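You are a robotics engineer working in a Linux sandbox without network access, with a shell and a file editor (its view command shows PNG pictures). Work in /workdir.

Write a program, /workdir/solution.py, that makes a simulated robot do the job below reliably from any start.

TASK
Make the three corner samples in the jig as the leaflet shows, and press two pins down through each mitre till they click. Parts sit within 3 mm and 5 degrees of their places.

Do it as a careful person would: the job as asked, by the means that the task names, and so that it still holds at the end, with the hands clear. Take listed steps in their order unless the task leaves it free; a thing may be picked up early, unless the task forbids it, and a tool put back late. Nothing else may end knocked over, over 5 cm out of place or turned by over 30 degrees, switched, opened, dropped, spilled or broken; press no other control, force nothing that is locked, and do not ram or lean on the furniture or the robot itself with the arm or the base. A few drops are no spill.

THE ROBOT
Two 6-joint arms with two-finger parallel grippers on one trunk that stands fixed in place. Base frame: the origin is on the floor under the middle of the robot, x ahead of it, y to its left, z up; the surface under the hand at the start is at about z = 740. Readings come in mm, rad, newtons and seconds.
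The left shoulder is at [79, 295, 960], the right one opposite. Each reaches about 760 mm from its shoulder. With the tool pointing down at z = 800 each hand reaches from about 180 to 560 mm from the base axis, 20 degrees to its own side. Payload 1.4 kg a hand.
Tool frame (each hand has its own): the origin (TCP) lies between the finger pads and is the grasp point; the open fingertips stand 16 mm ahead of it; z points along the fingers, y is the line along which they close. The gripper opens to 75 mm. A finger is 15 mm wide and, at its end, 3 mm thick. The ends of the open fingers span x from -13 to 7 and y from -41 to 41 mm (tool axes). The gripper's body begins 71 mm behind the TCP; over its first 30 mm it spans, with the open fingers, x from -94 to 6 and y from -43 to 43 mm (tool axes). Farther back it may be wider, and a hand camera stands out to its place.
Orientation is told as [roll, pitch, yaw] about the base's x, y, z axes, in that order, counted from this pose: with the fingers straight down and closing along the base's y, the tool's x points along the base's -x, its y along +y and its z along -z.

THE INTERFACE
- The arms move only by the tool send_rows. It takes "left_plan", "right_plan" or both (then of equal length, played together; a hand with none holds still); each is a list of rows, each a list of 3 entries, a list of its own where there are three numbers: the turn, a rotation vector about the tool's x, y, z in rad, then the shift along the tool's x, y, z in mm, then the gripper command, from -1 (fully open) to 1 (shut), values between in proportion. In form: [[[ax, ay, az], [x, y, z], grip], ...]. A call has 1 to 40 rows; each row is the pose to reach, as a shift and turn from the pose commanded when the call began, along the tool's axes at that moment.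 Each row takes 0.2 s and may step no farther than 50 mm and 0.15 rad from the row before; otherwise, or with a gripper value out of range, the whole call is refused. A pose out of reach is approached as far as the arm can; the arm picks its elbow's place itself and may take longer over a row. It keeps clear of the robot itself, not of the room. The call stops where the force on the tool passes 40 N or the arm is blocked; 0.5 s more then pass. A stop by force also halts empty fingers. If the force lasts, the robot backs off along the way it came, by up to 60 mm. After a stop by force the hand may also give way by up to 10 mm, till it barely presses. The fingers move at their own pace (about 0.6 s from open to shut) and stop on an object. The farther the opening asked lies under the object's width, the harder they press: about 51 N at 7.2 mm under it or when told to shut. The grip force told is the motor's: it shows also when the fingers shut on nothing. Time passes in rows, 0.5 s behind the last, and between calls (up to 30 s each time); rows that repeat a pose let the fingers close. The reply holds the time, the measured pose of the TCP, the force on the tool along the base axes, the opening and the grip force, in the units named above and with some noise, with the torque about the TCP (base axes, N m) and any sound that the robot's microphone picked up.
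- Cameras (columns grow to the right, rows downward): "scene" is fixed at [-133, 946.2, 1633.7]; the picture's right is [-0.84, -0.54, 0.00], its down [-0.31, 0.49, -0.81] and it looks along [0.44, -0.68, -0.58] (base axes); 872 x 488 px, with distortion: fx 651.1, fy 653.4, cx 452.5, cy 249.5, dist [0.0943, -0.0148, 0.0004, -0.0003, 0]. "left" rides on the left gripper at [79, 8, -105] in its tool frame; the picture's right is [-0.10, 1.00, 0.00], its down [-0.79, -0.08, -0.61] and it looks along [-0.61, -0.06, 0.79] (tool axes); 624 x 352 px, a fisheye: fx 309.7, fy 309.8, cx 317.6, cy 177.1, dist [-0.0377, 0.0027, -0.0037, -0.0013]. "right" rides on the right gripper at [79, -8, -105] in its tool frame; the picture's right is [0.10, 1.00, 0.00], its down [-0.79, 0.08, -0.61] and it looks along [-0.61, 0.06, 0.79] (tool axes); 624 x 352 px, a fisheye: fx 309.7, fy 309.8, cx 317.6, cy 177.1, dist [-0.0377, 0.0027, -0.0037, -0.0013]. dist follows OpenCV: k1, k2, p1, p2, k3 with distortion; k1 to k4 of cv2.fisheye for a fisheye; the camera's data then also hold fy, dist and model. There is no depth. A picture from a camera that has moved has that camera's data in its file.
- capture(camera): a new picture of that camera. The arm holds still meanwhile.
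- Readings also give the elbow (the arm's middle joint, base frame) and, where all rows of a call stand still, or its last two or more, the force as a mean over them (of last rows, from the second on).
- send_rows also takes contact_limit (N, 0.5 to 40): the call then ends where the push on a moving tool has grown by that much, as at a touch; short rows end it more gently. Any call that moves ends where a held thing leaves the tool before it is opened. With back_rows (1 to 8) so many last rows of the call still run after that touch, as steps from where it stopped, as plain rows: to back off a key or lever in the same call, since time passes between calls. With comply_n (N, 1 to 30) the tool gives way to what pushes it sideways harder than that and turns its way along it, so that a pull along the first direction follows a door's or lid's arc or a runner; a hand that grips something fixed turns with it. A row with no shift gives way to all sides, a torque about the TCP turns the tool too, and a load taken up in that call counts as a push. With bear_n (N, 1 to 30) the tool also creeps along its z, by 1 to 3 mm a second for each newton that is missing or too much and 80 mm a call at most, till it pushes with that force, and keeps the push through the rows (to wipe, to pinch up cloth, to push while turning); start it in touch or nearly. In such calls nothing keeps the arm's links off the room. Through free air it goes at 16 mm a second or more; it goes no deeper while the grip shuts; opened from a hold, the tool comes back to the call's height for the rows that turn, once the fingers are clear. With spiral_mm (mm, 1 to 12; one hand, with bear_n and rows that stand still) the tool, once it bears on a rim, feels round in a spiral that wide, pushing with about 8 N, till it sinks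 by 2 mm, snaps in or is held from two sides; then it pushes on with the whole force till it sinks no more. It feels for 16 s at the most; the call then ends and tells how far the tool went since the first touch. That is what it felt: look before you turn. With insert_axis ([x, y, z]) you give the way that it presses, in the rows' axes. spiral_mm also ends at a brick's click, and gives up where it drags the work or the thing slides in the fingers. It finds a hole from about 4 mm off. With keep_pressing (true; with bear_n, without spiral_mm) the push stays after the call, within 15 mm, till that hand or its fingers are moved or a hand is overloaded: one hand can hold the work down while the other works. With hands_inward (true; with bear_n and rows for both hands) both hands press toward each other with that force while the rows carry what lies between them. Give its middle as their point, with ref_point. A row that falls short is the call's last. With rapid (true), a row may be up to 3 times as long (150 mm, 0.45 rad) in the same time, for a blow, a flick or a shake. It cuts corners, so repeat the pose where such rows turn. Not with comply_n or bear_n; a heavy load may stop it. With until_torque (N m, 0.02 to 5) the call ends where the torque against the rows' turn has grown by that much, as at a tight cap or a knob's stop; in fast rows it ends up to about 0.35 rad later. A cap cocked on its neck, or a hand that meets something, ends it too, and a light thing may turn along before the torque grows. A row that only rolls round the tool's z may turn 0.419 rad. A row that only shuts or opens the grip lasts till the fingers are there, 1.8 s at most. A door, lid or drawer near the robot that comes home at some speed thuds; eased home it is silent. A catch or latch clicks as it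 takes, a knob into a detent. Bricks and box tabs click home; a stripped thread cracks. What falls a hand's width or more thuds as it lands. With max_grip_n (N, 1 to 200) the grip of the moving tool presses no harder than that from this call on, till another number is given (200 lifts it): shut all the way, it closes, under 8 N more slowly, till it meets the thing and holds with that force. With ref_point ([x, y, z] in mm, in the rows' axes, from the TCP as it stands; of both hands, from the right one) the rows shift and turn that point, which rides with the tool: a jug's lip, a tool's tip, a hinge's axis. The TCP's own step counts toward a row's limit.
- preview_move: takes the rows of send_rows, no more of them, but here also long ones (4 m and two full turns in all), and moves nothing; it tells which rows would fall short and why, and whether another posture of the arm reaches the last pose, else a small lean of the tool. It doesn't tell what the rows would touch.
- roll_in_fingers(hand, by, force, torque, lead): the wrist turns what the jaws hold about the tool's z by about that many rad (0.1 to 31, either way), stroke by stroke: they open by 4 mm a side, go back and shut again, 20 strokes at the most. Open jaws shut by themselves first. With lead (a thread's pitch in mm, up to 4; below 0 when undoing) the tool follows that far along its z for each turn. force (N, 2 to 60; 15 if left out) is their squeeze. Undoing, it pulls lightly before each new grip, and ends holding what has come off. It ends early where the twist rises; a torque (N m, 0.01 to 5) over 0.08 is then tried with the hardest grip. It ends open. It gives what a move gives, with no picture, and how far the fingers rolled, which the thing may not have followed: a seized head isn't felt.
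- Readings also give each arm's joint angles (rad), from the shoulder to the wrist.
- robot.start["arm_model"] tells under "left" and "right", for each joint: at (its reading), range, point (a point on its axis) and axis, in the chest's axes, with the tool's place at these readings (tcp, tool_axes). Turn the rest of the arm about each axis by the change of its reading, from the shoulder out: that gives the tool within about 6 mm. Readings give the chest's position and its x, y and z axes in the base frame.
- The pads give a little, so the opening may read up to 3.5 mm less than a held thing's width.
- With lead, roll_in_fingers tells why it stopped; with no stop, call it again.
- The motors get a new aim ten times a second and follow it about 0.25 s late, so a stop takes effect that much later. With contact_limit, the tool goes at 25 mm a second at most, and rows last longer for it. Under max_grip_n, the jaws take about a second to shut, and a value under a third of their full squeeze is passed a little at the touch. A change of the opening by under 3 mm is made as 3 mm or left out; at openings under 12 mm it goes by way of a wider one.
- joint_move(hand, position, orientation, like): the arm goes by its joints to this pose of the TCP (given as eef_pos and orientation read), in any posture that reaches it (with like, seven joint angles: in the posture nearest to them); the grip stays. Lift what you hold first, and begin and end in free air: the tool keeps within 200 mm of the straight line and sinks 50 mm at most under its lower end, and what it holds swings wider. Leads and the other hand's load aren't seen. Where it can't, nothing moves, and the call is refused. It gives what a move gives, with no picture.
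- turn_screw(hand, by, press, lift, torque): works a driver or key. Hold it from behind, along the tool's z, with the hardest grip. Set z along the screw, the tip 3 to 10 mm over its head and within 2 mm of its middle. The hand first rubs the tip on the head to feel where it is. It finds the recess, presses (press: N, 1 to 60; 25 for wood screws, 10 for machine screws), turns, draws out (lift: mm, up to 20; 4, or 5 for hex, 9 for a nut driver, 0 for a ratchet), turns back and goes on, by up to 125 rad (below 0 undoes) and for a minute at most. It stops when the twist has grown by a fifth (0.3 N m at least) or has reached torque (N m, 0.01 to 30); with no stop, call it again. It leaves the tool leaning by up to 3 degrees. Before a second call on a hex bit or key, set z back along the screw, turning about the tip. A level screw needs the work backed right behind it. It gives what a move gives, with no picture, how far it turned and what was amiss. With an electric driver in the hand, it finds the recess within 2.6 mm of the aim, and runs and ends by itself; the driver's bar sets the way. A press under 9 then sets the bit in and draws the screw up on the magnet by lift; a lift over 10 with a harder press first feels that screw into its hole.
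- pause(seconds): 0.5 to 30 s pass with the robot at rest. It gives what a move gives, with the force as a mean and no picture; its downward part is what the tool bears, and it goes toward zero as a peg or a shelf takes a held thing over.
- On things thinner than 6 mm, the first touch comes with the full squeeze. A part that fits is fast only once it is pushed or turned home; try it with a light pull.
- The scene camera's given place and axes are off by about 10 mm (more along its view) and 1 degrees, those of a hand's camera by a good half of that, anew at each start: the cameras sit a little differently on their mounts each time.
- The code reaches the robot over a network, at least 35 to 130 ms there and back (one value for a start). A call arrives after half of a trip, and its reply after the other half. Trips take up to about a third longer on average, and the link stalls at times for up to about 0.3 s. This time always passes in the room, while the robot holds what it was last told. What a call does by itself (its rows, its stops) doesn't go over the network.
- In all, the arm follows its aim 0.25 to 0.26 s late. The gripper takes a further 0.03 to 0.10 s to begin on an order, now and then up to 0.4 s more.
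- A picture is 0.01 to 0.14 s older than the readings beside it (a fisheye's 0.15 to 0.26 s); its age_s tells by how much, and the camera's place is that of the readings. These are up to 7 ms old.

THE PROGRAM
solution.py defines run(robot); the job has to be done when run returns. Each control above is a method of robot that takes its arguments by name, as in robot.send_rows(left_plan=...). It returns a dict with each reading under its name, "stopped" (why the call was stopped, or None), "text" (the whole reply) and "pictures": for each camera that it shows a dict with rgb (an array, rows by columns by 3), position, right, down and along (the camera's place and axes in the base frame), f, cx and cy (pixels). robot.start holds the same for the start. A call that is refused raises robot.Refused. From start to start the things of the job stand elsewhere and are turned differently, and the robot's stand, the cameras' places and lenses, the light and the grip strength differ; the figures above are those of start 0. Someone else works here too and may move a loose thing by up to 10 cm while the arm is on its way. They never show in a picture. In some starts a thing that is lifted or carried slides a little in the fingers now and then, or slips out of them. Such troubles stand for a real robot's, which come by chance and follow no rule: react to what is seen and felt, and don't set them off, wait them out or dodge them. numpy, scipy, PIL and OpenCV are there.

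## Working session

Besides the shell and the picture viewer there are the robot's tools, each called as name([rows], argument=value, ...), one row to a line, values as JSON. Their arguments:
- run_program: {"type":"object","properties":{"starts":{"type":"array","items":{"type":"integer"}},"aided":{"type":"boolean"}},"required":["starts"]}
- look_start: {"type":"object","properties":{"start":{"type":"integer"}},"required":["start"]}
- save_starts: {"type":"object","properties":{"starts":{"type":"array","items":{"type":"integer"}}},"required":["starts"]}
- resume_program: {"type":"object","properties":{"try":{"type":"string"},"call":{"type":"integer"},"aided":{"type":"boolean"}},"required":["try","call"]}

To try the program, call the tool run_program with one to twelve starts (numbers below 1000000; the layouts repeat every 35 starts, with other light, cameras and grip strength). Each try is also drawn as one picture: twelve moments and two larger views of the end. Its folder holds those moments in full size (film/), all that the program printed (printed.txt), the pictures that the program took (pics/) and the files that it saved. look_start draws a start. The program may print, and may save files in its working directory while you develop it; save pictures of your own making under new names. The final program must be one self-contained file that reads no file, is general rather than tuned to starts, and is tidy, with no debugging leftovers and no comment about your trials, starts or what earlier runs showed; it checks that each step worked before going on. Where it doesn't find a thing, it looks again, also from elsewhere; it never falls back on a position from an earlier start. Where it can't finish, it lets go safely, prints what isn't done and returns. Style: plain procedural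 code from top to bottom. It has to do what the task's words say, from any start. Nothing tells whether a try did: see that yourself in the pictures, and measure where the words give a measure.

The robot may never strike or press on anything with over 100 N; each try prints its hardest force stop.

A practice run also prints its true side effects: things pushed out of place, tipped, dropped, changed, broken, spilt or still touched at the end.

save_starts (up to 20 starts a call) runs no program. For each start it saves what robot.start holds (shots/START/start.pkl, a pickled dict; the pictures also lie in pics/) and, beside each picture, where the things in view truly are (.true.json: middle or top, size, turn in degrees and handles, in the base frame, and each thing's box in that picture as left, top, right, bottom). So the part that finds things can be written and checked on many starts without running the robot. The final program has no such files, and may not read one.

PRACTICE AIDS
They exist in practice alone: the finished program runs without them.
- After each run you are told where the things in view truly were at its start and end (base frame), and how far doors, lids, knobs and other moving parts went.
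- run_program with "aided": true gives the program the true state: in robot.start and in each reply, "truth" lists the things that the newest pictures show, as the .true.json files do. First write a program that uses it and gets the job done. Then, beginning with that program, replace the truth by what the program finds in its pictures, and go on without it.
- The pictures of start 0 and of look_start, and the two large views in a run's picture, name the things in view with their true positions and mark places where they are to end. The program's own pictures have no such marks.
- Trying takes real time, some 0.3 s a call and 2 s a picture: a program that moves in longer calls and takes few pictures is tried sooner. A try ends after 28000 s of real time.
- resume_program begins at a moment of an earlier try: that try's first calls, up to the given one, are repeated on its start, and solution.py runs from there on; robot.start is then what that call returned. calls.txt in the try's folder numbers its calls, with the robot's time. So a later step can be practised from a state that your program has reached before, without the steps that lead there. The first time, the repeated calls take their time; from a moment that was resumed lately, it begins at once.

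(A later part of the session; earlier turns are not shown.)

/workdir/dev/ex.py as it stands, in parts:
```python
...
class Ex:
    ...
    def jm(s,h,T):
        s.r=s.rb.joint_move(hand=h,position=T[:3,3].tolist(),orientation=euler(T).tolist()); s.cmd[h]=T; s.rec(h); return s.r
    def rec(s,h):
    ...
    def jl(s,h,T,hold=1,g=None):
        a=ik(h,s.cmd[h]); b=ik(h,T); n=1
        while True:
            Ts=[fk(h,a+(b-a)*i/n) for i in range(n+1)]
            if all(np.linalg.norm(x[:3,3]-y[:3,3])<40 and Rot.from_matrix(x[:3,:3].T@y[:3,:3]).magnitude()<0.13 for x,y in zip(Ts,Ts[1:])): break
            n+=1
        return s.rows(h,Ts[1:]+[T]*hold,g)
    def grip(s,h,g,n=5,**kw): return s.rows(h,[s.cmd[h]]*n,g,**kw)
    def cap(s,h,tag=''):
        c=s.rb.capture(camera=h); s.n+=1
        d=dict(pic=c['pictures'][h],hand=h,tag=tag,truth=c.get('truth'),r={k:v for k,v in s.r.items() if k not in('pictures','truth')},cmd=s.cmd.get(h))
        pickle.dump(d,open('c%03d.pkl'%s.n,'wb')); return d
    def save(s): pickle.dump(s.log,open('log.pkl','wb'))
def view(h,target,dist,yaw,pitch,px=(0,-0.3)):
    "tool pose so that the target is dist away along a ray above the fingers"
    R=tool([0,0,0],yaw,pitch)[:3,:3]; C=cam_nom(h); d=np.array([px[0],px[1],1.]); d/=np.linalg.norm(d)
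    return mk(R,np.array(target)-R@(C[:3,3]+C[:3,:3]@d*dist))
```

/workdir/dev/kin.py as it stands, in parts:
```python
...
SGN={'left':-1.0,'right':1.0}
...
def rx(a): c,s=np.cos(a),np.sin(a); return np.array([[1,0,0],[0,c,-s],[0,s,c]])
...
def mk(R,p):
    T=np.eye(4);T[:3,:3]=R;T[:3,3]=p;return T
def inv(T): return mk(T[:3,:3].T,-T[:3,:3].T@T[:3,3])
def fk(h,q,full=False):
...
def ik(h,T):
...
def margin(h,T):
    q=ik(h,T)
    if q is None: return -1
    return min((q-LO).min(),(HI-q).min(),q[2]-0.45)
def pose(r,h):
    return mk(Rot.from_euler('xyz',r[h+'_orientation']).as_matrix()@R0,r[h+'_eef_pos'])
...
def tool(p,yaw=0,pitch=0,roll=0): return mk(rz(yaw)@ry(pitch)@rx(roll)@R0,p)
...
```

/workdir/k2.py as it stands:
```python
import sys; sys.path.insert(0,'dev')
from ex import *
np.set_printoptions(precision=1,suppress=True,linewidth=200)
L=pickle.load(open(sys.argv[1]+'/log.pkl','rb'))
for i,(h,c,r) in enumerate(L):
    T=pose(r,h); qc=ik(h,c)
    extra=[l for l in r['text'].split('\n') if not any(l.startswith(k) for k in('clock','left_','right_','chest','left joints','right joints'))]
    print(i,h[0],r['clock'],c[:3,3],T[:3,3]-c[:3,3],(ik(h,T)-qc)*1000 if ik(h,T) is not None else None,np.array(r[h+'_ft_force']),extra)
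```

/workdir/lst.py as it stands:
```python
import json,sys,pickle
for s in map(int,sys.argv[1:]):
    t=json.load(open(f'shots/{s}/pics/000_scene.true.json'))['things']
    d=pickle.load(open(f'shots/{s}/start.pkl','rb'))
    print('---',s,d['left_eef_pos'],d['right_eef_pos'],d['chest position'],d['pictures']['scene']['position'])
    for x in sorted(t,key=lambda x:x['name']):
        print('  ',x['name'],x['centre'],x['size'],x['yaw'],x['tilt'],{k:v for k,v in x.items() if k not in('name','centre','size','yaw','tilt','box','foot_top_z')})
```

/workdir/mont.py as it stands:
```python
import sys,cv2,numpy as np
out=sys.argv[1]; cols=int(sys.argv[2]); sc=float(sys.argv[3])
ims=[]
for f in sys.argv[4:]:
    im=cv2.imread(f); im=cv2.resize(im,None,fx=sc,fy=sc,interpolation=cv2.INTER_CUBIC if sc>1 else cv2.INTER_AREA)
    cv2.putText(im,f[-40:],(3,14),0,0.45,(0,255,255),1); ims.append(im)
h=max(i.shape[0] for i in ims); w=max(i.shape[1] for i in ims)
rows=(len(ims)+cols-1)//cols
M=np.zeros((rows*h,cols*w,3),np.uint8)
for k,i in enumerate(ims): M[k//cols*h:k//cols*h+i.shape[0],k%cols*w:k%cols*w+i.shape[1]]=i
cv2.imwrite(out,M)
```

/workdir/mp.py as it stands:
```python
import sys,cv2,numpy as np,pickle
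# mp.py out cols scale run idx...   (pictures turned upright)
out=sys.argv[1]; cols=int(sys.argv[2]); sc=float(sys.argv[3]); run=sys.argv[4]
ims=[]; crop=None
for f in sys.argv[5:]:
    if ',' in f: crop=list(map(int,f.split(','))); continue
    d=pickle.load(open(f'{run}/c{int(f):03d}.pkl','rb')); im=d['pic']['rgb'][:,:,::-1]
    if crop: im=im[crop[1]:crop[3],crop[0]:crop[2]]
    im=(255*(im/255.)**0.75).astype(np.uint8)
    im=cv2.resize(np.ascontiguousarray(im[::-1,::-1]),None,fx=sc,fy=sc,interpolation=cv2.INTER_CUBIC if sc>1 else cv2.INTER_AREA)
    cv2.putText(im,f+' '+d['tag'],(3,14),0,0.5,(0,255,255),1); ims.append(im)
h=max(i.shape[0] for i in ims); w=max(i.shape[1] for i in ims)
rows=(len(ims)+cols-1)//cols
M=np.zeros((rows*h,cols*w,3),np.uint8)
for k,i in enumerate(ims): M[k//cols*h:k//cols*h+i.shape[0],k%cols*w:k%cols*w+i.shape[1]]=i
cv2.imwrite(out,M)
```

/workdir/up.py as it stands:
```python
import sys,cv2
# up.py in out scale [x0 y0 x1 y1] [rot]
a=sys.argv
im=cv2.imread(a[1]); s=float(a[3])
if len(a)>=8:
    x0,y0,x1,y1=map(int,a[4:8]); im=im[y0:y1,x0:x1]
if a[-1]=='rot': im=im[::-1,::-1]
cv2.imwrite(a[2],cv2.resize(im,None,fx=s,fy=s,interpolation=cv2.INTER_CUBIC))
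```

View /workdir/v/a.png

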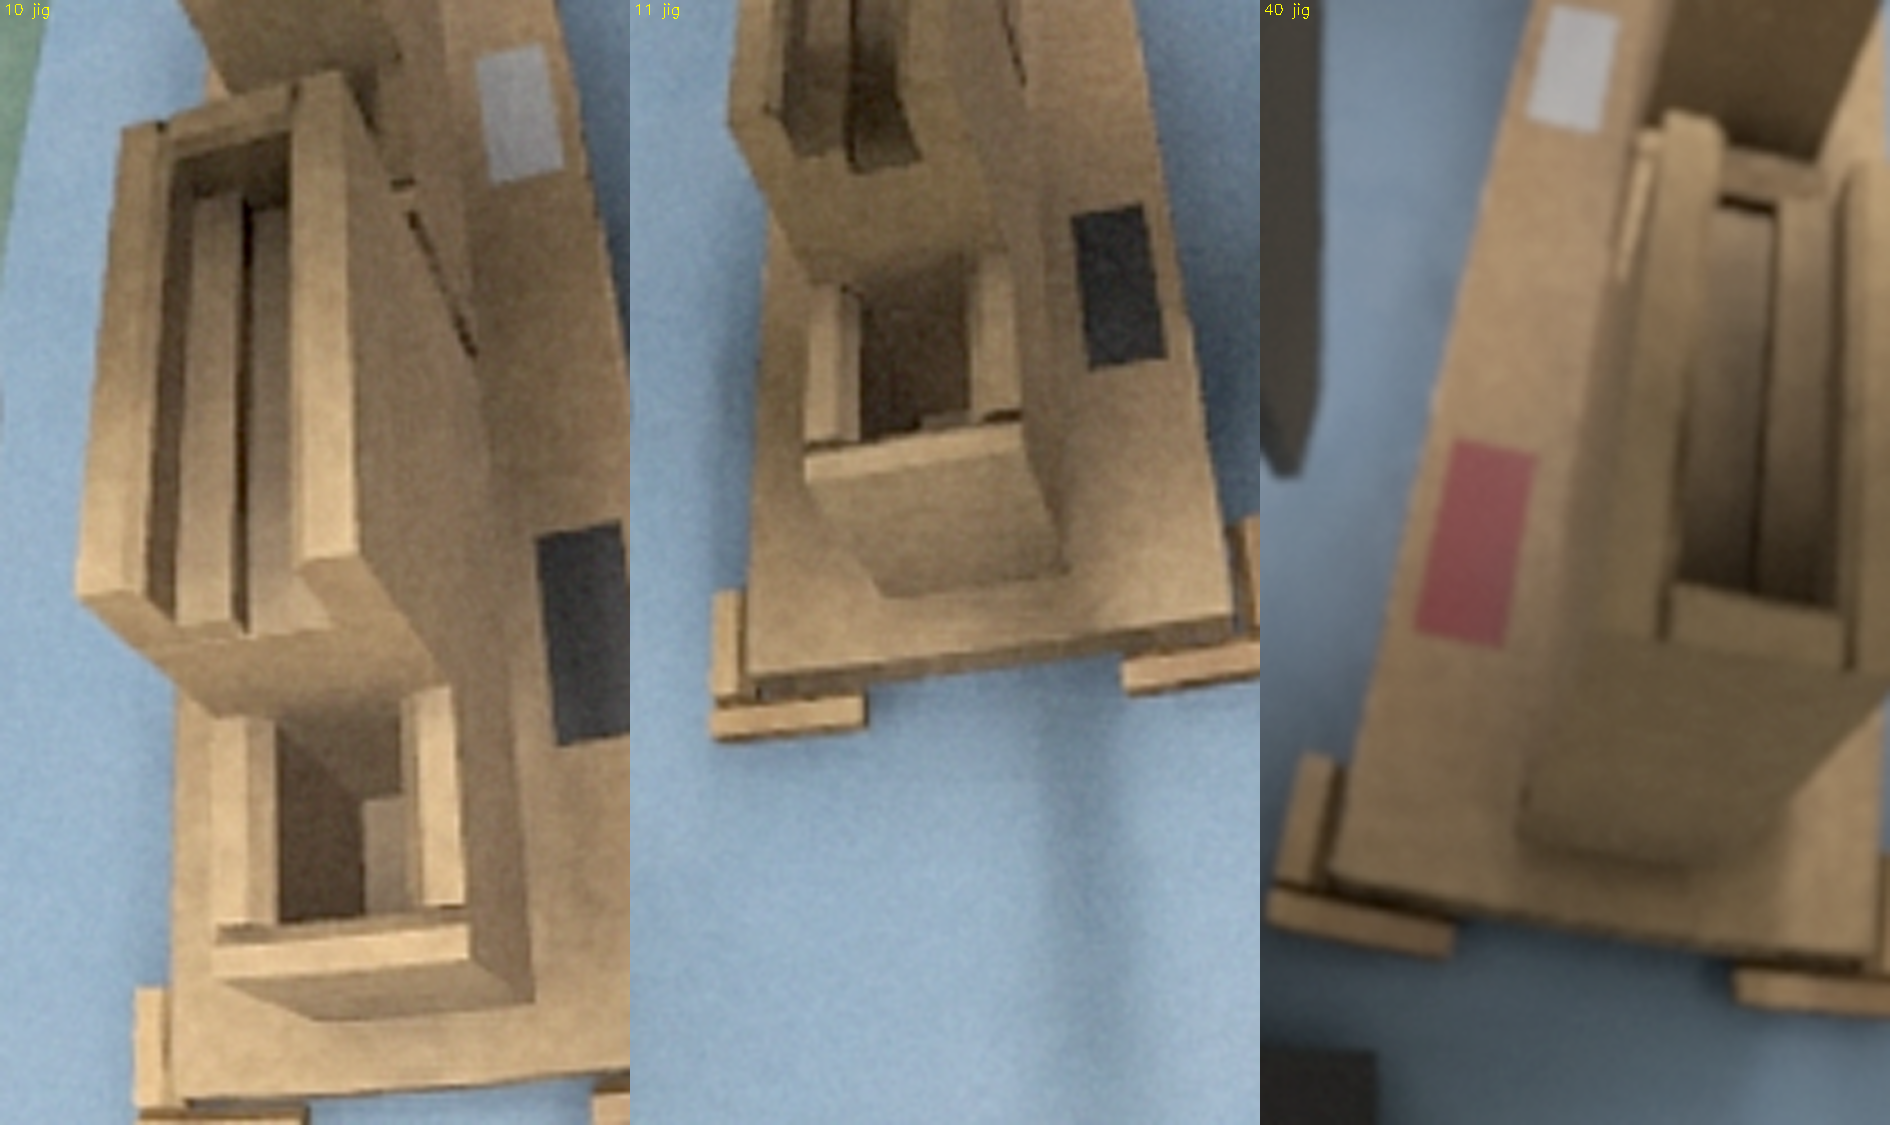

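View /workdir/v/b.png

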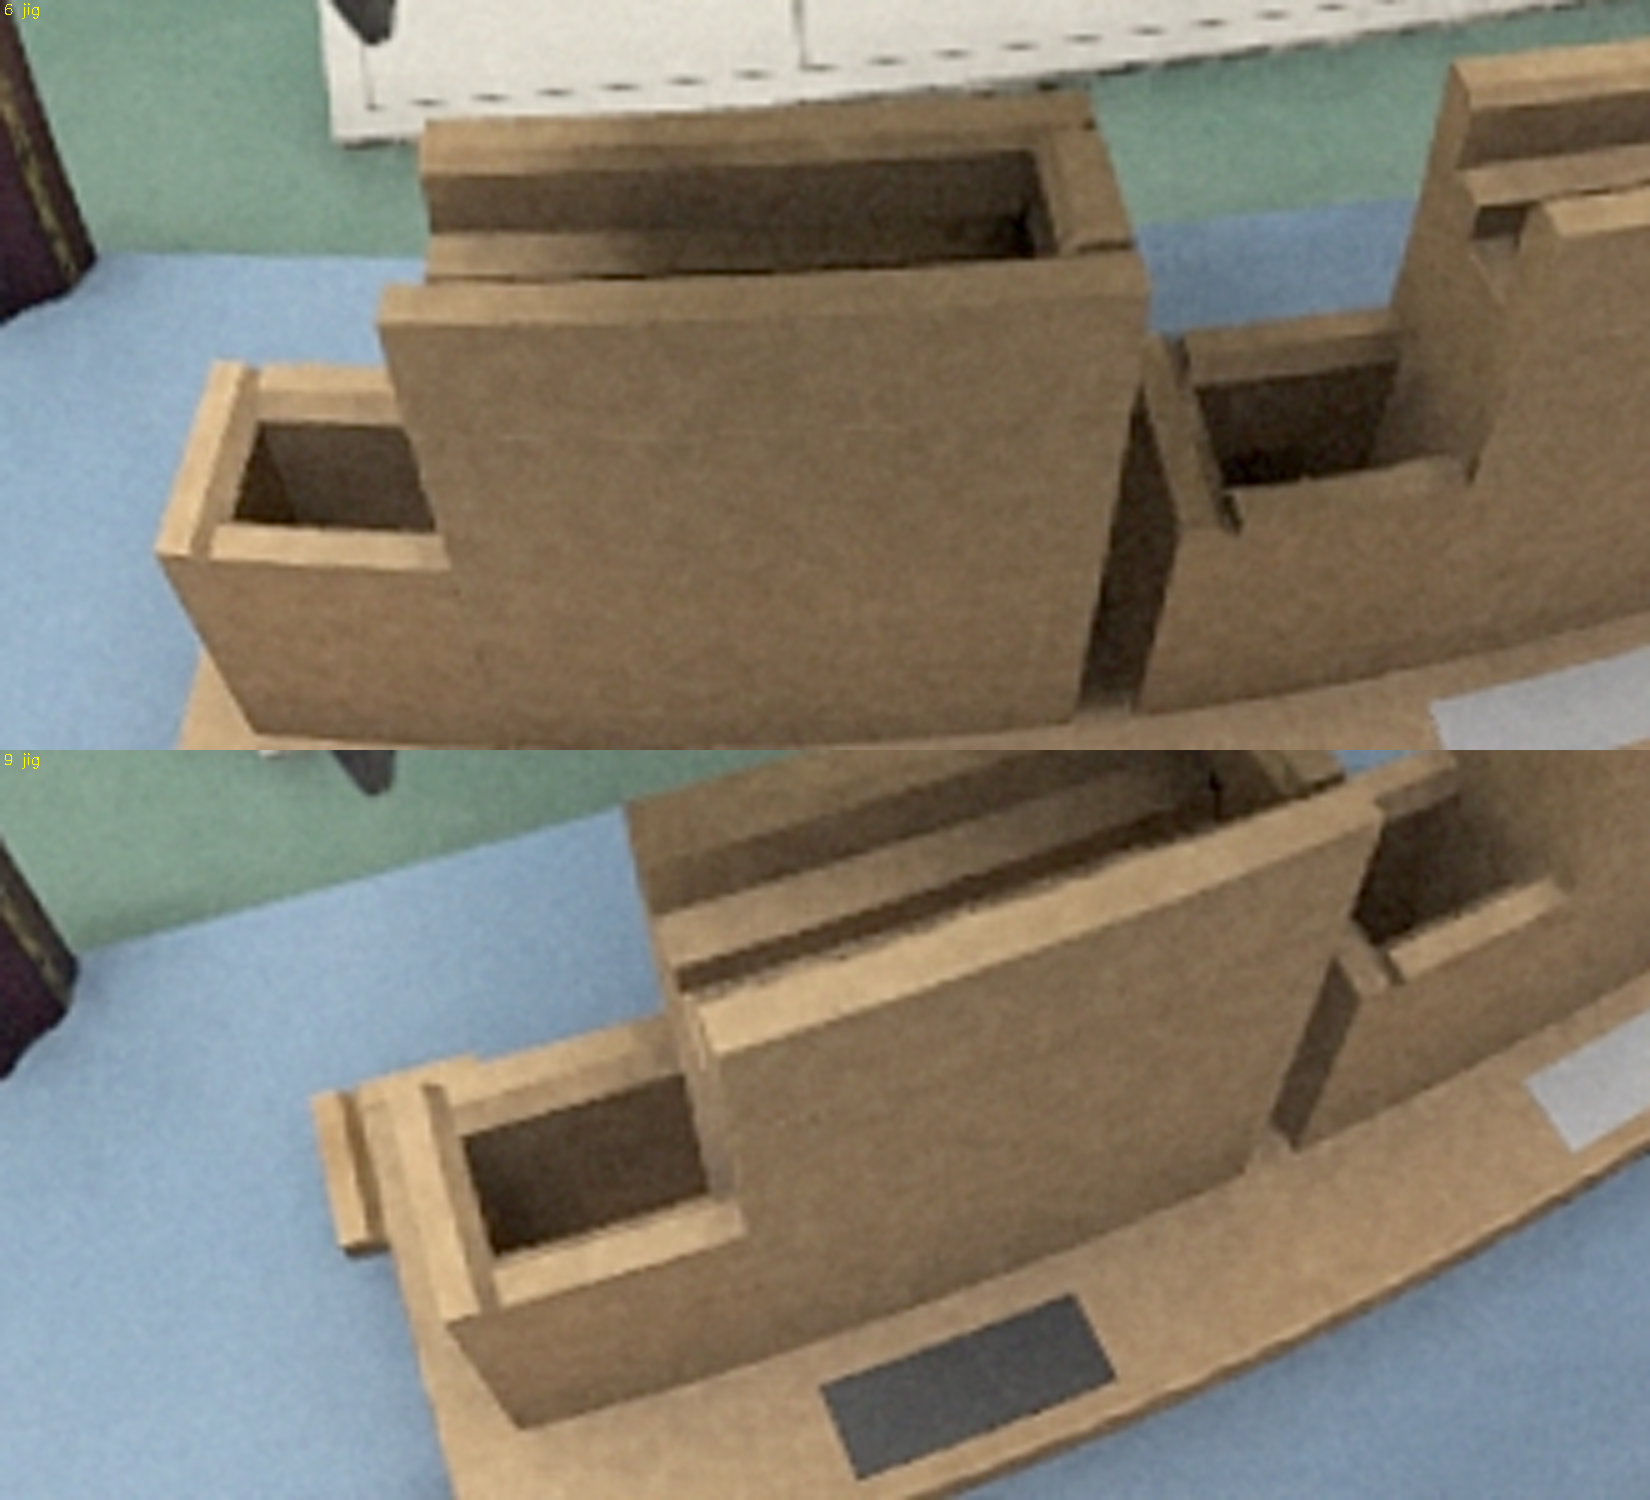

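```bash
cd /workdir
cat > solution.py <<'E'
import sys; sys.path.insert(0,'/workdir/dev')
from ex import *
HAND=np.array([[0,0,16],[0,40,16],[0,-40,16],[-94,45,-71],[-94,-45,-71],[90,0,-105],[-44,0,-240]])
def run(robot):
    e=Ex(robot); tr=robot.start['truth']
    B=np.array([t for t in tr if 'job board' in t['name']][0]['centre'])
    rng=np.random.default_rng(int(B[0]+B[1]+1000))
    e.jm('left',tool([300,400,1000])); e.jm('right',tool([300,-400,1000]))
    for h in ('left','right'):
        s=-SGN[h]
        e.jl(h,tool([B[0]-110,B[1]+s*200,900],0,0.25))
        for g in (-1,-0.6,-0.2,0.2,0.6,1):
            e.grip(h,g); e.cap(h,'finger')
        e.grip(h,-1)
        n=0
        while n<22:
            if n%2: tg=np.array([B[0]+rng.uniform(-100,80),B[1]+s*rng.uniform(-150,350),760]); d=rng.uniform(200,330)
            else: tg=np.array([B[0]+60,B[1]+rng.uniform(-170,170),830]); d=rng.uniform(150,220)
            T=view(h,tg,d,rng.uniform(-1.6,1.6),rng.uniform(-0.6,0.3),(rng.uniform(-.3,.3),rng.uniform(-.4,-.1)))
            T[:3,:3]=T[:3,:3]@rx(rng.uniform(-.3,.3))
            if margin(h,T)<0.08: continue
            a=ik(h,e.cmd[h]); b=ik(h,T)
            P=np.array([HAND@X[:3,:3].T+X[:3,3] for X in (fk(h,a+(b-a)*u) for u in np.linspace(0.1,1,10))])
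            if P[:,:,2].min()<870 or P[:,:,0].max()>B[0]+170 or P[:,:,0].min()<170 or (s*P[:,:,1]).min()<-200: continue
            e.jl(h,T,hold=2); d=e.cap(h,'rand'); n+=1
            for t in d['truth']:
                if 'pin' in t['name'] and n==1: print(t)
        e.jl(h,tool([300,s*400,1000]))
    e.cap('scene')
    h='right'; T=tool([B[0]-20,B[1]-100,930],0.3,-0.4); e.jl(h,T,hold=2); q=ik(h,T)
    for j in range(6):
        for dq in list(range(8,49,8))+list(range(40,-49,-8))+[0]:
            x=q.copy(); x[j]+=dq/1000*(0.5 if j==0 else 1); e.rows(h,[fk(h,x)]*2)
    e.save()
E
```

```text
(no output)
```

run_program(starts=[3,5,7], aided=true)

```text
start 3: the program crashed; ended at 3 s after 2 calls; force stops 0; side effects: none; picture: runs/007_start3/film.png
truly, at the start (base frame, mm): upright sample leg middle [438.0, 243.0, 799.0], turned 161.0 degrees; lying sample leg middle [399.0, -464.0, 764.0], turned 98.0 degrees; upright sample leg middle [680.0, 213.0, 799.0], turned -102.0 degrees; lying sample leg middle [376.0, -330.0, 764.0], turned -33.0 degrees; upright sample leg middle [562.0, 206.0, 799.0], turned 130.0 degrees; lying sample leg middle [527.0, -373.0, 764.0], turned 148.0 degrees; corner sample job board middle [530.0, -132.0, 757.0], turned -90.0 degrees; pinning jig middle [590.0, -132.0, 798.0], turned -90.0 degrees; keepsake button middle [383.0, 388.0, 750.0], turned -90.0 degrees
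truly, at the end (base frame, mm): upright sample leg middle [438.0, 243.0, 799.0], turned 161.0 degrees; lying sample leg middle [399.0, -464.0, 764.0], turned 98.0 degrees; upright sample leg middle [680.0, 213.0, 799.0], turned -102.0 degrees; lying sample leg middle [376.0, -330.0, 764.0], turned -33.0 degrees; upright sample leg middle [562.0, 206.0, 799.0], turned 130.0 degrees; lying sample leg middle [527.0, -373.0, 764.0], turned 148.0 degrees; keepsake button middle [383.0, 388.0, 750.0], turned -90.0 degrees; peg holder middle [383.0, 448.0, 744.0], turned -90.0 degrees; keepsake plate middle [383.0, 488.0, 750.0], turned -90.0 degrees; corner sample job board middle [530.0, -132.0, 757.0], turned -90.0 degrees; pinning jig middle [590.0, -132.0, 798.0], turned -90.0 degrees
Traceback (most recent call last):
  File "solution.py", line 11, in run
    e.jl(h,tool([B[0]-110,B[1]+s*200,900],0,0.25))
    ~~~~^^^^^^^^^^^^^^^^^^^^^^^^^^^^^^^^^^^^^^^^^^
  File "/workdir/dev/ex.py", line 27, in jl
    Ts=[fk(h,a+(b-a)*i/n) for i in range(n+1)]
                ~^~
TypeError: unsupported operand type(s) for -: 'NoneType' and 'float'

start 5: the program ran to its end; ended at 306 s after 236 calls; force stops 0; side effects: none; picture: runs/007_start5/film.png
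truly, at the start (base frame, mm): upright sample leg middle [391.0, 330.0, 799.0], turned -85.0 degrees; lying sample leg middle [287.0, -26.0, 764.0], turned 120.0 degrees; upright sample leg middle [267.0, 296.0, 799.0], turned 176.0 degrees; lying sample leg middle [280.0, 125.0, 764.0], turned 142.0 degrees; upright sample leg middle [330.0, 487.0, 799.0], turned -54.0 degrees; lying sample leg middle [297.0, -124.0, 764.0], turned -6.0 degrees; corner sample job board middle [430.0, 68.0, 757.0], turned -90.0 degrees; pinning jig middle [490.0, 68.0, 798.0], turned -90.0 degrees; keepsake button middle [283.0, 588.0, 750.0], turned -90.0 degrees; peg holder middle [283.0, 648.0, 744.0], turned -90.0 degrees
truly, at the end (base frame, mm): upright sample leg middle [391.0, 330.0, 799.0], turned -85.0 degrees; lying sample leg middle [287.0, -26.0, 764.0], turned 120.0 degrees; upright sample leg middle [267.0, 296.0, 799.0], turned 176.0 degrees; lying sample leg middle [280.0, 125.0, 764.0], turned 142.0 degrees; upright sample leg middle [330.0, 487.0, 799.0], turned -54.0 degrees; lying sample leg middle [297.0, -124.0, 764.0], turned -6.0 degrees; corner pin middle [370.0, 168.0, 761.0], turned -90.0 degrees; corner pin middle [370.0, 128.0, 761.0], turned -90.0 degrees; corner pin middle [370.0, 88.0, 761.0], turned -90.0 degrees; corner pin middle [370.0, 48.0, 761.0], turned -90.0 degrees; corner pin middle [370.0, 8.0, 761.0], turned -90.0 degrees; corner pin middle [370.0, -32.0, 761.0], turned -90.0 degrees; pinning jig middle [490.0, 68.0, 798.0], turned -90.0 degrees; corner sample job board middle [430.0, 68.0, 757.0], turned -90.0 degrees; keepsake button middle [283.0, 588.0, 750.0], turned -90.0 degrees; leaflet middle [724.0, -5.0, 873.0], turned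 -89.0 degrees
{'name': 'corner pin', 'centre': [370.0, 168.0, 761.0], 'size': [4.0, 4.0, 25.0], 'yaw': -90.0, 'tilt': 2, 'foot_top_z': [749.0, 774.0]}
{'name': 'corner pin', 'centre': [370.0, 128.0, 761.0], 'size': [4.0, 4.0, 25.0], 'yaw': -90.0, 'tilt': 2, 'foot_top_z': [749.0, 774.0]}
{'name': 'pinning jig', 'centre': [490.0, 68.0, 798.0], 'size': [390.0, 90.0, 99.0], 'yaw': -90.0, 'tilt': 0, 'foot_top_z': [749.0, 848.0]}
{'name': 'corner pin', 'centre': [370.0, 128.0, 761.0], 'size': [4.0, 4.0, 25.0], 'yaw': -90.0, 'tilt': 2, 'foot_top_z': [749.0, 774.0]}
{'name': 'corner pin', 'centre': [370.0, 88.0, 761.0], 'size': [4.0, 4.0, 25.0], 'yaw': -90.0, 'tilt': 2, 'foot_top_z': [749.0, 774.0]}
{'name': 'corner pin', 'centre': [370.0, 48.0, 761.0], 'size': [4.0, 4.0, 25.0], 'yaw': -90.0, 'tilt': 2, 'foot_top_z': [749.0, 774.0]}
{'name': 'corner pin', 'centre': [370.0, 8.0, 761.0], 'size': [4.0, 4.0, 25.0], 'yaw': -90.0, 'tilt': 2, 'foot_top_z': [749.0, 774.0]}
{'name': 'corner pin', 'centre': [370.0, -32.0, 761.0], 'size': [4.0, 4.0, 25.0], 'yaw': -90.0, 'tilt': 2, 'foot_top_z': [749.0, 774.0]}
{'name': 'pinning jig', 'centre': [490.0, 68.0, 798.0], 'size': [390.0, 90.0, 99.0], 'yaw': -90.0, 'tilt': 0, 'foot_top_z': [749.0, 848.0]}

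start 7: the program ran to its end; ended at 294 s after 236 calls; force stops 0; side effects: none; picture: runs/007_start7/film.png
truly, at the start (base frame, mm): upright sample leg middle [397.0, 283.0, 799.0], turned -172.0 degrees; lying sample leg middle [628.0, -58.0, 764.0], turned 101.0 degrees; upright sample leg middle [615.0, 188.0, 799.0], turned 90.0 degrees; lying sample leg middle [350.0, -57.0, 764.0], turned 138.0 degrees; upright sample leg middle [638.0, 142.0, 799.0], turned 116.0 degrees; lying sample leg middle [345.0, -266.0, 764.0], turned 104.0 degrees; corner sample job board middle [480.0, 18.0, 757.0], turned -90.0 degrees; pinning jig middle [540.0, 18.0, 798.0], turned -90.0 degrees
truly, at the end (base frame, mm): upright sample leg middle [397.0, 283.0, 799.0], turned -172.0 degrees; lying sample leg middle [628.0, -58.0, 764.0], turned 101.0 degrees; upright sample leg middle [615.0, 188.0, 799.0], turned 90.0 degrees; lying sample leg middle [350.0, -57.0, 764.0], turned 138.0 degrees; upright sample leg middle [638.0, 142.0, 799.0], turned 116.0 degrees; lying sample leg middle [345.0, -266.0, 764.0], turned 104.0 degrees; corner pin middle [420.0, 118.0, 761.0], turned -90.0 degrees; corner pin middle [420.0, 78.0, 761.0], turned -90.0 degrees; corner pin middle [420.0, 38.0, 761.0], turned -90.0 degrees; corner pin middle [420.0, -2.0, 761.0], turned -90.0 degrees; corner pin middle [420.0, -42.0, 761.0], turned -90.0 degrees; corner pin middle [420.0, -82.0, 761.0], turned -90.0 degrees; pinning jig middle [540.0, 18.0, 798.0], turned -90.0 degrees; corner sample job board middle [480.0, 18.0, 757.0], turned -90.0 degrees; keepsake button middle [333.0, 538.0, 750.0], turned -90.0 degrees; peg holder middle [333.0, 598.0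, 744.0], turned -90.0 degrees
{'name': 'corner pin', 'centre': [420.0, 118.0, 761.0], 'size': [4.0, 4.0, 25.0], 'yaw': -90.0, 'tilt': 2, 'foot_top_z': [749.0, 774.0]}
{'name': 'corner pin', 'centre': [420.0, 78.0, 761.0], 'size': [4.0, 4.0, 25.0], 'yaw': -90.0, 'tilt': 2, 'foot_top_z': [749.0, 774.0]}
{'name': 'pinning jig', 'centre': [540.0, 18.0, 798.0], 'size': [390.0, 90.0, 99.0], 'yaw': -90.0, 'tilt': 0, 'foot_top_z': [749.0, 848.0]}
{'name': 'pinning jig', 'centre': [540.0, 18.0, 798.0], 'size': [390.0, 90.0, 99.0], 'yaw': -90.0, 'tilt': 0, 'foot_top_z': [749.0, 848.0]}
```

```bash
cd /workdir; cat > k3.py <<'E'
import sys; sys.path.insert(0,'dev')
from ex import *
np.set_printoptions(precision=1,suppress=True,linewidth=200)
for run in sys.argv[1:]:
    L=pickle.load(open(run+'/log.pkl','rb'))[-115:]
    q0=ik('right',L[0][1])
    for j in range(6):
        S=L[1+19*j:20+19*j]
        c=np.array([(ik('right',x[1])-q0)[j] for x in S])*1000; m=np.array([(ik('right',pose(x[2],'right'))-q0)[j] for x in S])*1000
        if run==sys.argv[1] and j<2: print('cmd',' '.join('%5.1f'%v for v in c))
        print('q%d '%j,' '.join('%5.1f'%v for v in m))
E
python3 k3.py runs/007_start5 runs/007_start7; python3 k2.py runs/007_start5 | sed -n '10,22p' | cut -c1-130; ls -la --time-style=full-iso runs/007_start5/{solution.py,log.pkl} runs/007_start7/{solution.py,log.pkl}
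```

```text
cmd   4.0   8.0  12.0  16.0  20.0  24.0  20.0  16.0  12.0   8.0   4.0   0.0  -4.0  -8.0 -12.0 -16.0 -20.0 -24.0   0.0
q0    2.5   4.1   9.2  10.2  16.5  19.7  17.2  15.8  14.3  10.6   6.4   1.4  -1.6  -5.9 -11.3 -14.2 -17.1 -20.9  -5.7
cmd   8.0  16.0  24.0  32.0  40.0  48.0  40.0  32.0  24.0  16.0   8.0   0.0  -8.0 -16.0 -24.0 -32.0 -40.0 -48.0   0.0
q1   -1.0  -0.7  12.3  20.5  27.7  39.6  39.4  38.5  38.7  34.4  25.4  16.2   9.1   3.8  -4.2 -12.9 -20.5 -26.0 -15.6
q2   -1.1   4.1  15.2  22.0  40.0  42.4  42.8  32.8  32.8  17.6  19.0  14.2   5.9  -6.4 -12.9 -33.9 -38.1 -43.3 -10.4
q3    0.4   5.7   9.0  24.7  28.7  40.3  41.6  34.2  26.2  21.5  19.2  10.7   6.1  -3.2 -14.5 -29.0 -39.3 -40.4  -7.8
q4    4.3  11.1  20.7  31.2  31.0  41.3  39.7  38.5  32.8  31.8  18.3   5.3   7.9  -6.0 -15.7 -15.4 -27.4 -39.1  -4.0
q5    4.5  16.4  19.3  28.6  41.3  41.5  41.6  41.0  34.1  29.2  19.2  10.0   3.3  -6.9 -11.1 -20.5 -27.7 -37.6  -2.1
q0    0.4   3.6   7.4  11.0  15.5  18.8  17.6  15.7  13.8  12.8  11.2   6.5   1.9  -1.2  -5.2  -8.7 -16.0 -19.7  -8.5
q1   -8.1  -5.3   5.6  19.7  23.5  30.6  30.9  31.7  29.6  28.9  29.6  20.4  11.4   7.0  -5.3 -12.0 -19.8 -32.5 -14.2
q2    1.3  11.5  23.2  28.1  37.9  49.8  48.4  42.0  27.5  16.3  10.6   4.2   1.3 -10.4 -14.8 -22.7 -33.7 -37.9  -9.0
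q3    1.0   2.6  17.5  17.0  31.6  42.5  42.1  35.3  31.4  31.8  25.3  13.7   4.1   5.2 -11.0 -12.4 -27.7 -30.4  -8.1
q4    2.8  11.6  17.6  25.1  30.9  35.3  35.6  34.7  27.4  27.5  16.3   5.7   6.2  -8.5 -18.7 -28.5 -27.0 -43.0 -10.1
q5   -2.4   9.0  18.4  18.4  29.0  37.2  37.2  36.5  30.4  21.9  12.5   7.2   0.3 -10.1 -18.1 -26.3 -32.6 -40.4  -4.6
9 l 17.9 [320. 268. 900.] [-1.3  1.5  5.2] [ -1.8 -16.5  -0.6  11.5   4.4  -3.6] [ 0.  -0.4  0.5] []
10 l 20.7 [453.1 209.7 917.5] [-3.1  2.1  1.6] [ -7.3 -13.1  11.8   0.5 -11.8 -12.9] [-0.8  0.5 -0.4] []
11 l 25.4 [493.3 275.8 897.5] [-0.5 -0.7  5.9] [  4.  -11.3  -5.2   9.9   6.5   8.4] [0.4 0.1 0.8] []
12 l 28.1 [445.5   1.6 905.9] [-3.8  7.2  2.4] [ -3.8 -23.5  21.9  11.2   8.2 -10.3] [-0.6  0.8 -0.5] []
13 l 32.3 [323.9 455.8 918.9] [ 5.4  2.4 -1.2] [  3.5  17.1 -16.2  -7.9   4.8   6.5] [ 1.   0.6 -0.1] []
14 l 36.0 [470.7  86.1 890.5] [-0.8 -1.1  1.9] [ 0.4 -4.  -0.3  1.9 -7.8 -4.5] [-0.3  0.8 -1. ] []
15 l 38.3 [393.7 271.3 895.8] [-0.5 -0.1 -2.2] [ 3.8 14.3 -9.9 11.5  8.7  6.7] [ 0.6 -1.3 -0.6] []
16 l 42.6 [468.1 213.7 893.8] [0.2 3.2 2.5] [ -5.5 -13.6  11.3  -8.3   5.7   6.8] [-2.1  0.5 -0.1] []
17 l 45.0 [405.9 427.5 913.6] [ 0.4 -2.8 -3.4] [  5.7  17.8 -11.7  11.4  -4.8   7.8] [1.6 0.5 1.3] []
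18 l 49.7 [502.7 106.  896.5] [-6.   2.8  1.9] [ -3.1 -16.   16.5  11.9  -6.3  -9.7] [-1.2  0.2 -0.1] []
19 l 53.0 [288.4 375.6 932.5] [ 4.3 -0.9 -2.5] [  4.4   8.7  -2.7 -13.1  -5.9  10.8] [ 0.8 -0.4 -0.6] []
20 l 55.1 [445.3 266.8 898.5] [0.3 1.  0.7] [  0.2 -12.6  13.5 -15.5   5.8  -4.6] [-2.3 -0.3  0.2] []
21 l 59.4 [493.1 167.1 915.3] [1.4 2.4 4.5] [ -3.7 -12.8   3.5  -4.5   7.7   8.2] [-2.2 -0.6 -2. ] []
-rw-r--r-- 1 agent agent 361346 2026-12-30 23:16:48.651737094 +0000 runs/007_start5/log.pkl
-rw-r--r-- 1 agent agent   1823 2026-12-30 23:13:40.834500369 +0000 runs/007_start5/solution.py
-rw-r--r-- 1 agent agent 361072 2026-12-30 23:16:46.319026643 +0000 runs/007_start7/log.pkl
-rw-r--r-- 1 agent agent   1823 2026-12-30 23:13:40.945069623 +0000 runs/007_start7/solution.py
```

```bash
cd /workdir; cat > dev/vis.py <<'E'
import numpy as np, cv2
from scipy.spatial import ConvexHull
from kin import *
def twist(x): return mk(Rot.from_rotvec(x[3:6]).as_matrix(),x[:3])
def untwist(T): return np.r_[T[:3,3],Rot.from_matrix(T[:3,:3]).as_rotvec()]
def apply(T,P): return np.asarray(P,float)@T[:3,:3].T+T[:3,3]
def unit(v): v=np.asarray(v,float); return v/(np.linalg.norm(v,axis=-1,keepdims=True)+1e-12)
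def cam_pose(pic): 
    R=np.array([pic['right'],pic['down'],pic['along']]).T; u,_,v=np.linalg.svd(R); return mk(u@v,pic['position'])
def project(pic,P):
    k=pic['dist']; r=np.hypot(P[...,0],P[...,1])+1e-9
    if pic['model']=='fisheye':
        t=np.minimum(np.arctan2(r,P[...,2]),1.45); t2=t*t; s=t*(1+t2*(k[0]+t2*(k[1]+t2*(k[2]+t2*k[3]))))/r
        x,y=P[...,0]*s,P[...,1]*s
    else:
        z=np.maximum(P[...,2],0.7*r); a,b=P[...,0]/z,P[...,1]/z; t2=a*a+b*b; s=1+t2*(k[0]+t2*(k[1]+t2*k[4]))
        x,y=a*s+2*k[2]*a*b+k[3]*(t2+2*a*a),b*s+k[2]*(t2+2*b*b)+2*k[3]*a*b
    return np.stack([pic['f']*x+pic['cx'],pic['fy']*y+pic['cy']],-1)
def rays(pic,uv):
    uv=np.asarray(uv,float); f=np.array([pic['f'],pic['fy']]); a=(uv-[pic['cx'],pic['cy']])/f
    for _ in range(7):
        r=np.linalg.norm(a,axis=-1,keepdims=True)+1e-9
        V=np.concatenate([a/r*np.sin(r),np.cos(r)],-1) if pic['model']=='fisheye' else unit(np.concatenate([a,np.ones_like(r)],-1))
        a=a+(uv-project(pic,V))/f*0.97
    return V
def in_view(pic,P,uv,m=3):
    h,w=pic['rgb'].shape[:2]; ang=np.arctan2(np.hypot(P[...,0],P[...,1]),P[...,2])
    return (uv[...,0]>m)&(uv[...,0]<w-1-m)&(uv[...,1]>m)&(uv[...,1]<h-1-m)&(ang<1.0)
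def pick(im,uv):
    s=uv.shape[:-1]; m=uv.reshape(-1,2).astype(np.float32); n=len(m); w=1000; m=np.vstack([m,np.zeros((-n%w+w*(n==0),2),np.float32)]).reshape(-1,w,2)
    o=cv2.remap(im,m,None,cv2.INTER_LINEAR,borderMode=cv2.BORDER_REPLICATE)
    return o.reshape((-1,)+im.shape[2:])[:n].reshape(s+im.shape[2:])
COL=dict(blue=(115,145,178),green=(95,135,112),wood=(190,150,100),black=(55,55,55),grey=(140,142,142),red=(115,50,55),cut=(135,130,120),finger=(62,60,60),
         pblack=(55,55,55),pgrey=(170,170,175),pred=(165,55,60),other=(120,120,120))
MAT={k:i for i,k in enumerate(COL)}; LOGC=np.log(np.array(list(COL.values()),float))
def box(x0,x1,y0,y1,z0,z1): return np.array([[x,y,z] for x in(x0,x1) for y in(y0,y1) for z in(z0,z1)],float)
def prism(axis,a0,a1,prof): return np.array([np.insert(np.array(p,float),axis,a) for a in(a0,a1) for p in prof])
def body(solids,step=5.0,skip=()):
    "solids: (vertices, material). Gives planes for ray casting and points along the visible edges."
    PL=[];E=[];off=0
    for s,(V,m) in enumerate(solids):
        H=ConvexHull(V); eq=[]
        for e in H.equations:
            if not any(np.abs(e-f).max()<1e-3 for f in eq): eq.append(e)
        eq=np.array(eq); PL.append(eq); on=np.abs(V@eq[:,:3].T+eq[:,3])<2e-3
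        for i in range(len(V)):
            for j in range(i):
                L=np.linalg.norm(V[i]-V[j])
                if (on[i]&on[j]).sum()>=2 and L>2.5 and m not in skip:
                    n=max(1,int(round(L/(step if L<300 else 2*step))))
                    E+=[(off+i,off+j,(k+.5)/n,s) for k in range(n)]
        off+=len(V)
    K=max(len(p) for p in PL); planes=np.array([np.vstack([p,p[[0]*(K-len(p))]]) for p in PL]); E=np.array(E)
    V=np.vstack([v for v,_ in solids]); i,j,u=E[:,0].astype(int),E[:,1].astype(int),E[:,2:3]
    P=V[i]*(1-u)+V[j]*u; D=unit(V[j]-V[i]); mat=np.array([MAT[m] for _,m in solids])
    a=unit(np.cross(D,[.31,.53,.79])); b=np.cross(D,a); occ=[]; mats=[]
    for t in np.arange(36)*np.pi/18:
        Q=P+0.04*(a*np.cos(t)+b*np.sin(t)); ins=((Q@planes[:,:,:3].reshape(-1,3).T).reshape(len(Q),-1,K)+planes[:,:,3]).max(2)<0
        occ.append(ins.any(1))
    n=np.sum(occ,0); keep=(n!=18)&(n<35)
    _,first=np.unique(np.round(P,1),axis=0,return_index=True); keep&=np.isin(np.arange(len(P)),first)
    C=np.array([(v.min(0)+v.max(0))/2 for v,_ in solids]); Rr=np.array([np.linalg.norm(v-c,axis=1).max() for (v,_),c in zip(solids,C)])
    return dict(planes=planes,mat=mat,centre=C,radius=Rr,P=P[keep],D=D[keep],iju=(i[keep],j[keep],u[keep]),solid=E[keep,3].astype(int),concave=n[keep]>18,verts=V)
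def cast(items,V):
    "items: (body, pose in the camera's frame). For each ray: distance, item, material and normal of the first hit."
    n=len(V); best=np.full(n,np.inf); who=np.full(n,-1); mat=np.full(n,MAT['other']); nor=np.zeros((n,3))
    for k,(B,T) in enumerate(items):
        o=-T[:3,:3].T@T[:3,3]; W=V@T[:3,:3]; C=B['centre']-o; al=W@C.T
        i,s=np.nonzero(((C*C).sum(1)-al*al<B['radius']**2)&(al>-B['radius']))
        if not len(i): continue
        pl=B['planes']; den=np.einsum('ikc,ic->ik',pl[s,:,:3],W[i]); den[np.abs(den)<1e-9]=1e-9
        t=-(pl[:,:,:3]@o+pl[:,:,3])[s]/den; te=np.where(den<0,t,-np.inf); f=te.argmax(1); t0=te[np.arange(len(i)),f]
        ok=np.nonzero((t0<np.where(den>0,t,np.inf).min(1))&(t0>0)&(t0<best[i]))[0]; ok=ok[np.argsort(-t0[ok])]
        r=i[ok]; best[r]=t0[ok]; who[r]=k; mat[r]=B['mat'][s[ok]]; nor[r]=pl[s[ok],f[ok],:3]@T[:3,:3].T
    return best,who,mat,nor
def smooth(pic):
    if 'soft' not in pic: pic['soft']=cv2.GaussianBlur(pic['rgb'].astype(np.float32),(0,0),0.7)
    return pic['soft']
def edges(pic,items,k,up,reach,wood_only=False,outline=False):
    "Candidates for the picture's edges along the normals of item k's visible model edges."
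    B,T=items[k]; P=apply(T,B['P']); uv=project(pic,P); idx=np.nonzero(in_view(pic,P,uv))[0]; P,uv=P[idx],uv[idx]
    dist=np.linalg.norm(P,axis=1); V=P/dist[:,None]; ok=cast(items,V)[0]>dist-0.7
    idx,P,uv,V,dist=idx[ok],P[ok],uv[ok],V[ok],dist[ok]; D=B['D'][idx]@T[:3,:3].T
    side=np.cross(V,D); sl=np.linalg.norm(side,axis=1); side=unit(side)
    tg=unit(project(pic,P+0.1*D)-uv); nr=tg[:,::-1]*[1,-1]; nr*=np.sign(((project(pic,P+0.1*side)-uv)*nr).sum(1))[:,None]
    hit=[cast(items,unit(V+side*s/pic['f'])) for s in(-2.2,-0.4,0.4,2.2)]
    col=[LOGC[h[2]]+np.log(0.62+0.38*np.clip(h[3]@up,-.3,1))[:,None] for h in hit]
    same=lambda a,b:(hit[a][2]==hit[b][2])&(hit[a][1]==hit[b][1])&((hit[a][3]*hit[b][3]).sum(1)>0.99)|(hit[a][1]<0)&(hit[b][1]<0)
    differ=hit[1][2]!=hit[2][2]; exp=col[2]-col[1]; unknown=(hit[1][2]==MAT['other'])|(hit[2][2]==MAT['other'])
    clean=same(0,1)&same(2,3)
    ok=(sl>0.25)&~same(1,2)&(differ if outline else clean|differ&(hit[0][2]==hit[1][2])&(hit[2][2]==hit[3][2]))
    for h in hit: ok&=(h[1]==k)|(h[0]>dist-1)
    base=np.where(differ,1.0,np.where(np.abs(exp[:,0])>0.15,0.6,0.3))*np.where(clean,1,0.4)*np.where(unknown,0.4,1)*np.where(B['concave'][idx]&~differ,0.3,1)
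    idx,uv,nr,tg,exp,base,differ,unknown=[a[ok] for a in(idx,uv,nr,tg,exp,base,differ,unknown)]
    s=np.arange(-reach-3,reach+3.01,0.5 if reach<8 else 1.0); ds=s[1]-s[0]; g=int(round(1/ds))
    prof=sum(pick(smooth(pic),uv[:,None]+s[:,None]*nr[:,None]+t*tg[:,None]) for t in(-1.5,0,1.5))/3
    G=np.linalg.norm(prof[:,2*g:]-prof[:,:-2*g],axis=2); c=G[:,g:-g]; l=G[:,g-1:-g-1]; r=G[:,g+1:len(G.T)-g+1]
    pos=s[2*g:-2*g]+ds*np.clip(0.5*(l-r)/np.minimum(l-2*c+r,-1e-6),-.5,.5)
    d=np.log(prof[:,4*g:]+8)-np.log(prof[:,:-4*g]+8); lum=d.mean(2); ch=d-lum[:,:,None]
    el=exp.mean(1)[:,None]; ec=(exp-el)[:,None]; en=np.linalg.norm(ec,axis=2)
    fit=np.exp(-0.5*((ch-0.8*ec)**2).sum(2)/(0.13+0.3*en)**2)*np.where((lum*el<0)&(np.abs(el)>0.15)&(en<0.3),0.15,1)
    fit=np.where(unknown[:,None],0.7,fit)
    w=np.where((c>=l)&(c>r),fit*c**2/(c**2+14.0**2),0)*in_frame(pic,uv[:,None]+pos[:,:,None]*nr[:,None])
    top=np.argsort(-w,axis=1)[:,:4]; w=np.take_along_axis(w,top,1); pos=np.take_along_axis(pos,top,1)
    return dict(pic=pic,idx=idx,P=B['P'][idx],nr=nr,uv=uv,at=(uv*nr).sum(1)[:,None]+pos,w=w,base=base,differ=differ)
def in_frame(pic,uv):
    h,w=pic['rgb'].shape[:2]
    return (np.abs(uv[...,0]-w/2)<w/2-3)&(np.abs(uv[...,1]-h/2)<h/2-3)&((pic['model']!='fisheye')|(np.hypot(uv[...,0]-pic['cx'],uv[...,1]-pic['cy'])<300))
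def match(E,T,sigma):
    "Residual (px) and weight of each edge point, with the body at T in the camera's frame."
    r=E['at']-(project(E['pic'],apply(T,E['P']))*E['nr']).sum(1)[:,None]; w=E['w']/(1+(r/sigma)**2/2)**2
    b=w.argmax(1); a=np.arange(len(b)); return r[a,b],w[a,b]*E['base']
def slope(E,T,T_of,n):
    u0=(project(E['pic'],apply(T,E['P']))*E['nr']).sum(1)
    return np.stack([((project(E['pic'],apply(T_of(np.eye(n)[i]*1e-4),E['P']))*E['nr']).sum(1)-u0)/1e-4 for i in range(n)],1)
def locate(pic,items,C,sd=(10,10,10,.05,.05,.05),reaches=(12,5,3),hand=()):
    "Refines the camera's pose C against items[0]; items stand in the world, hand's in the camera's frame."
    C0=C; W=np.diag(1/np.array(sd)**2)
    for reach in reaches:
        I=inv(C); E=edges(pic,[(B,I@T) for B,T in items]+list(hand),0,I[:3,2],reach,outline=reach>8)
        for sigma in np.geomspace(reach/1.5,max(0.5,reach/5),6):
            at=lambda x:inv(C@twist(x))@items[0][1]; T=at(np.zeros(6))
            r,w=match(E,T,sigma); J=slope(E,T,at,6); w=w/max(sigma,0.7)**2
            H=J.T@(J*w[:,None])+W; C=C@twist(np.linalg.solve(H,J.T@(w*r)-W@untwist(inv(C0)@C)))
    r,w=match(E,inv(C)@items[0][1],0.7)
    return C,dict(E=E,r=r,w=w,score=w.sum()/(E['base'].sum()+1e-9),H=H,n=len(r))
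def draw(pic,Es,Ts,sc=3,crop=None,rot=True):
    im=(255*(pic['rgb'][:,:,::-1]/255.)**0.8).astype(np.uint8); im=cv2.resize(im,None,fx=sc,fy=sc,interpolation=cv2.INTER_CUBIC)
    for E,T in zip(Es,Ts):
        uv=project(pic,apply(T,E['P'])); r,w=match(E,T,1.5)
        for u,n,a,b in zip(uv,E['nr'],r,w/E['base']):
            p=tuple(np.round(((u+.5)*sc-.5)*16).astype(int)); q=tuple(np.round(((u+a*n+.5)*sc-.5)*16).astype(int))
            if b>0.05: cv2.line(im,p,q,(0,255,255),1,cv2.LINE_AA,4)
            cv2.circle(im,p,20,(0,255,0) if b>0.2 else (0,0,255),-1,cv2.LINE_AA,4)
    if crop: im=im[crop[1]*sc:crop[3]*sc,crop[0]*sc:crop[2]*sc]
    return np.ascontiguousarray(im[::-1,::-1]) if rot else im
E
cat > t1.py <<'E'
import sys; sys.path.insert(0,'dev')
from vis import *; import pickle
def rect(pic,C,z,xr=(-200,200),yr=(-460,460),s=2):
    X,Y=np.meshgrid(np.arange(xr[1],xr[0],-1/s),np.arange(yr[1],yr[0],-1/s),indexing='ij')
    P=apply(inv(C),np.stack([X,Y,0*X+z],-1)); im=pick(pic['rgb'],project(pic,P))[:,:,::-1].copy()
    for x in range(-200,201,50): cv2.line(im,(0,(xr[1]-x)*s),(9999,(xr[1]-x)*s),(0,255,255),1); cv2.putText(im,str(x),(0,(xr[1]-x)*s),0,.5,(0,0,255))
    for y in range(-450,451,50): cv2.line(im,((yr[1]-y)*s,0),((yr[1]-y)*s,9999),(0,255,255),1); cv2.putText(im,str(y),((yr[1]-y)*s,12),0,.5,(0,0,255))
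    return im
if __name__=='__main__':
    S=[(box(-165,165,-430,430,-9,0),'blue'),(box(15,105,-195,195,0,12),'wood'),(box(-70,-50,-110,110,0,9),'wood'),(box(43,77,-180,180,0,90),'wood'),(box(-210,400,-470,1000,-40,-9),'green')]
    B=body(S,skip=('green',))
    d=pickle.load(open('shots/4/start.pkl','rb')); pic=d['pictures']['scene']; TB=mk(np.eye(3),[530,68,749])
    C,o=locate(pic,[(B,np.eye(4))],inv(TB)@cam_pose(pic),reaches=(20,10,4)); print(o['score'],C[:3,3]+TB[:3,3],pic['position'])
    a=rect(pic,C,25)
    d=pickle.load(open('shots/3/start.pkl','rb')); pic=d['pictures']['scene']; TB=mk(np.eye(3),[530,-132,749])
    C,o=locate(pic,[(B,np.eye(4))],inv(TB)@cam_pose(pic),reaches=(20,10,4)); print(o['score'],C[:3,3]+TB[:3,3],pic['position'])
    cv2.imwrite('v/a.png',np.vstack([a,rect(pic,C,25)]))
E
python3 t1.py
```

```text
0.46605218451324215 [ 176.0145254   239.56311258 1847.35652428] [ 206.5  245.5 1838.1]
0.5058996623480255 [ 450.93936333 -815.99757097 1468.78762142] [ 456.3 -816.4 1473.4]
```

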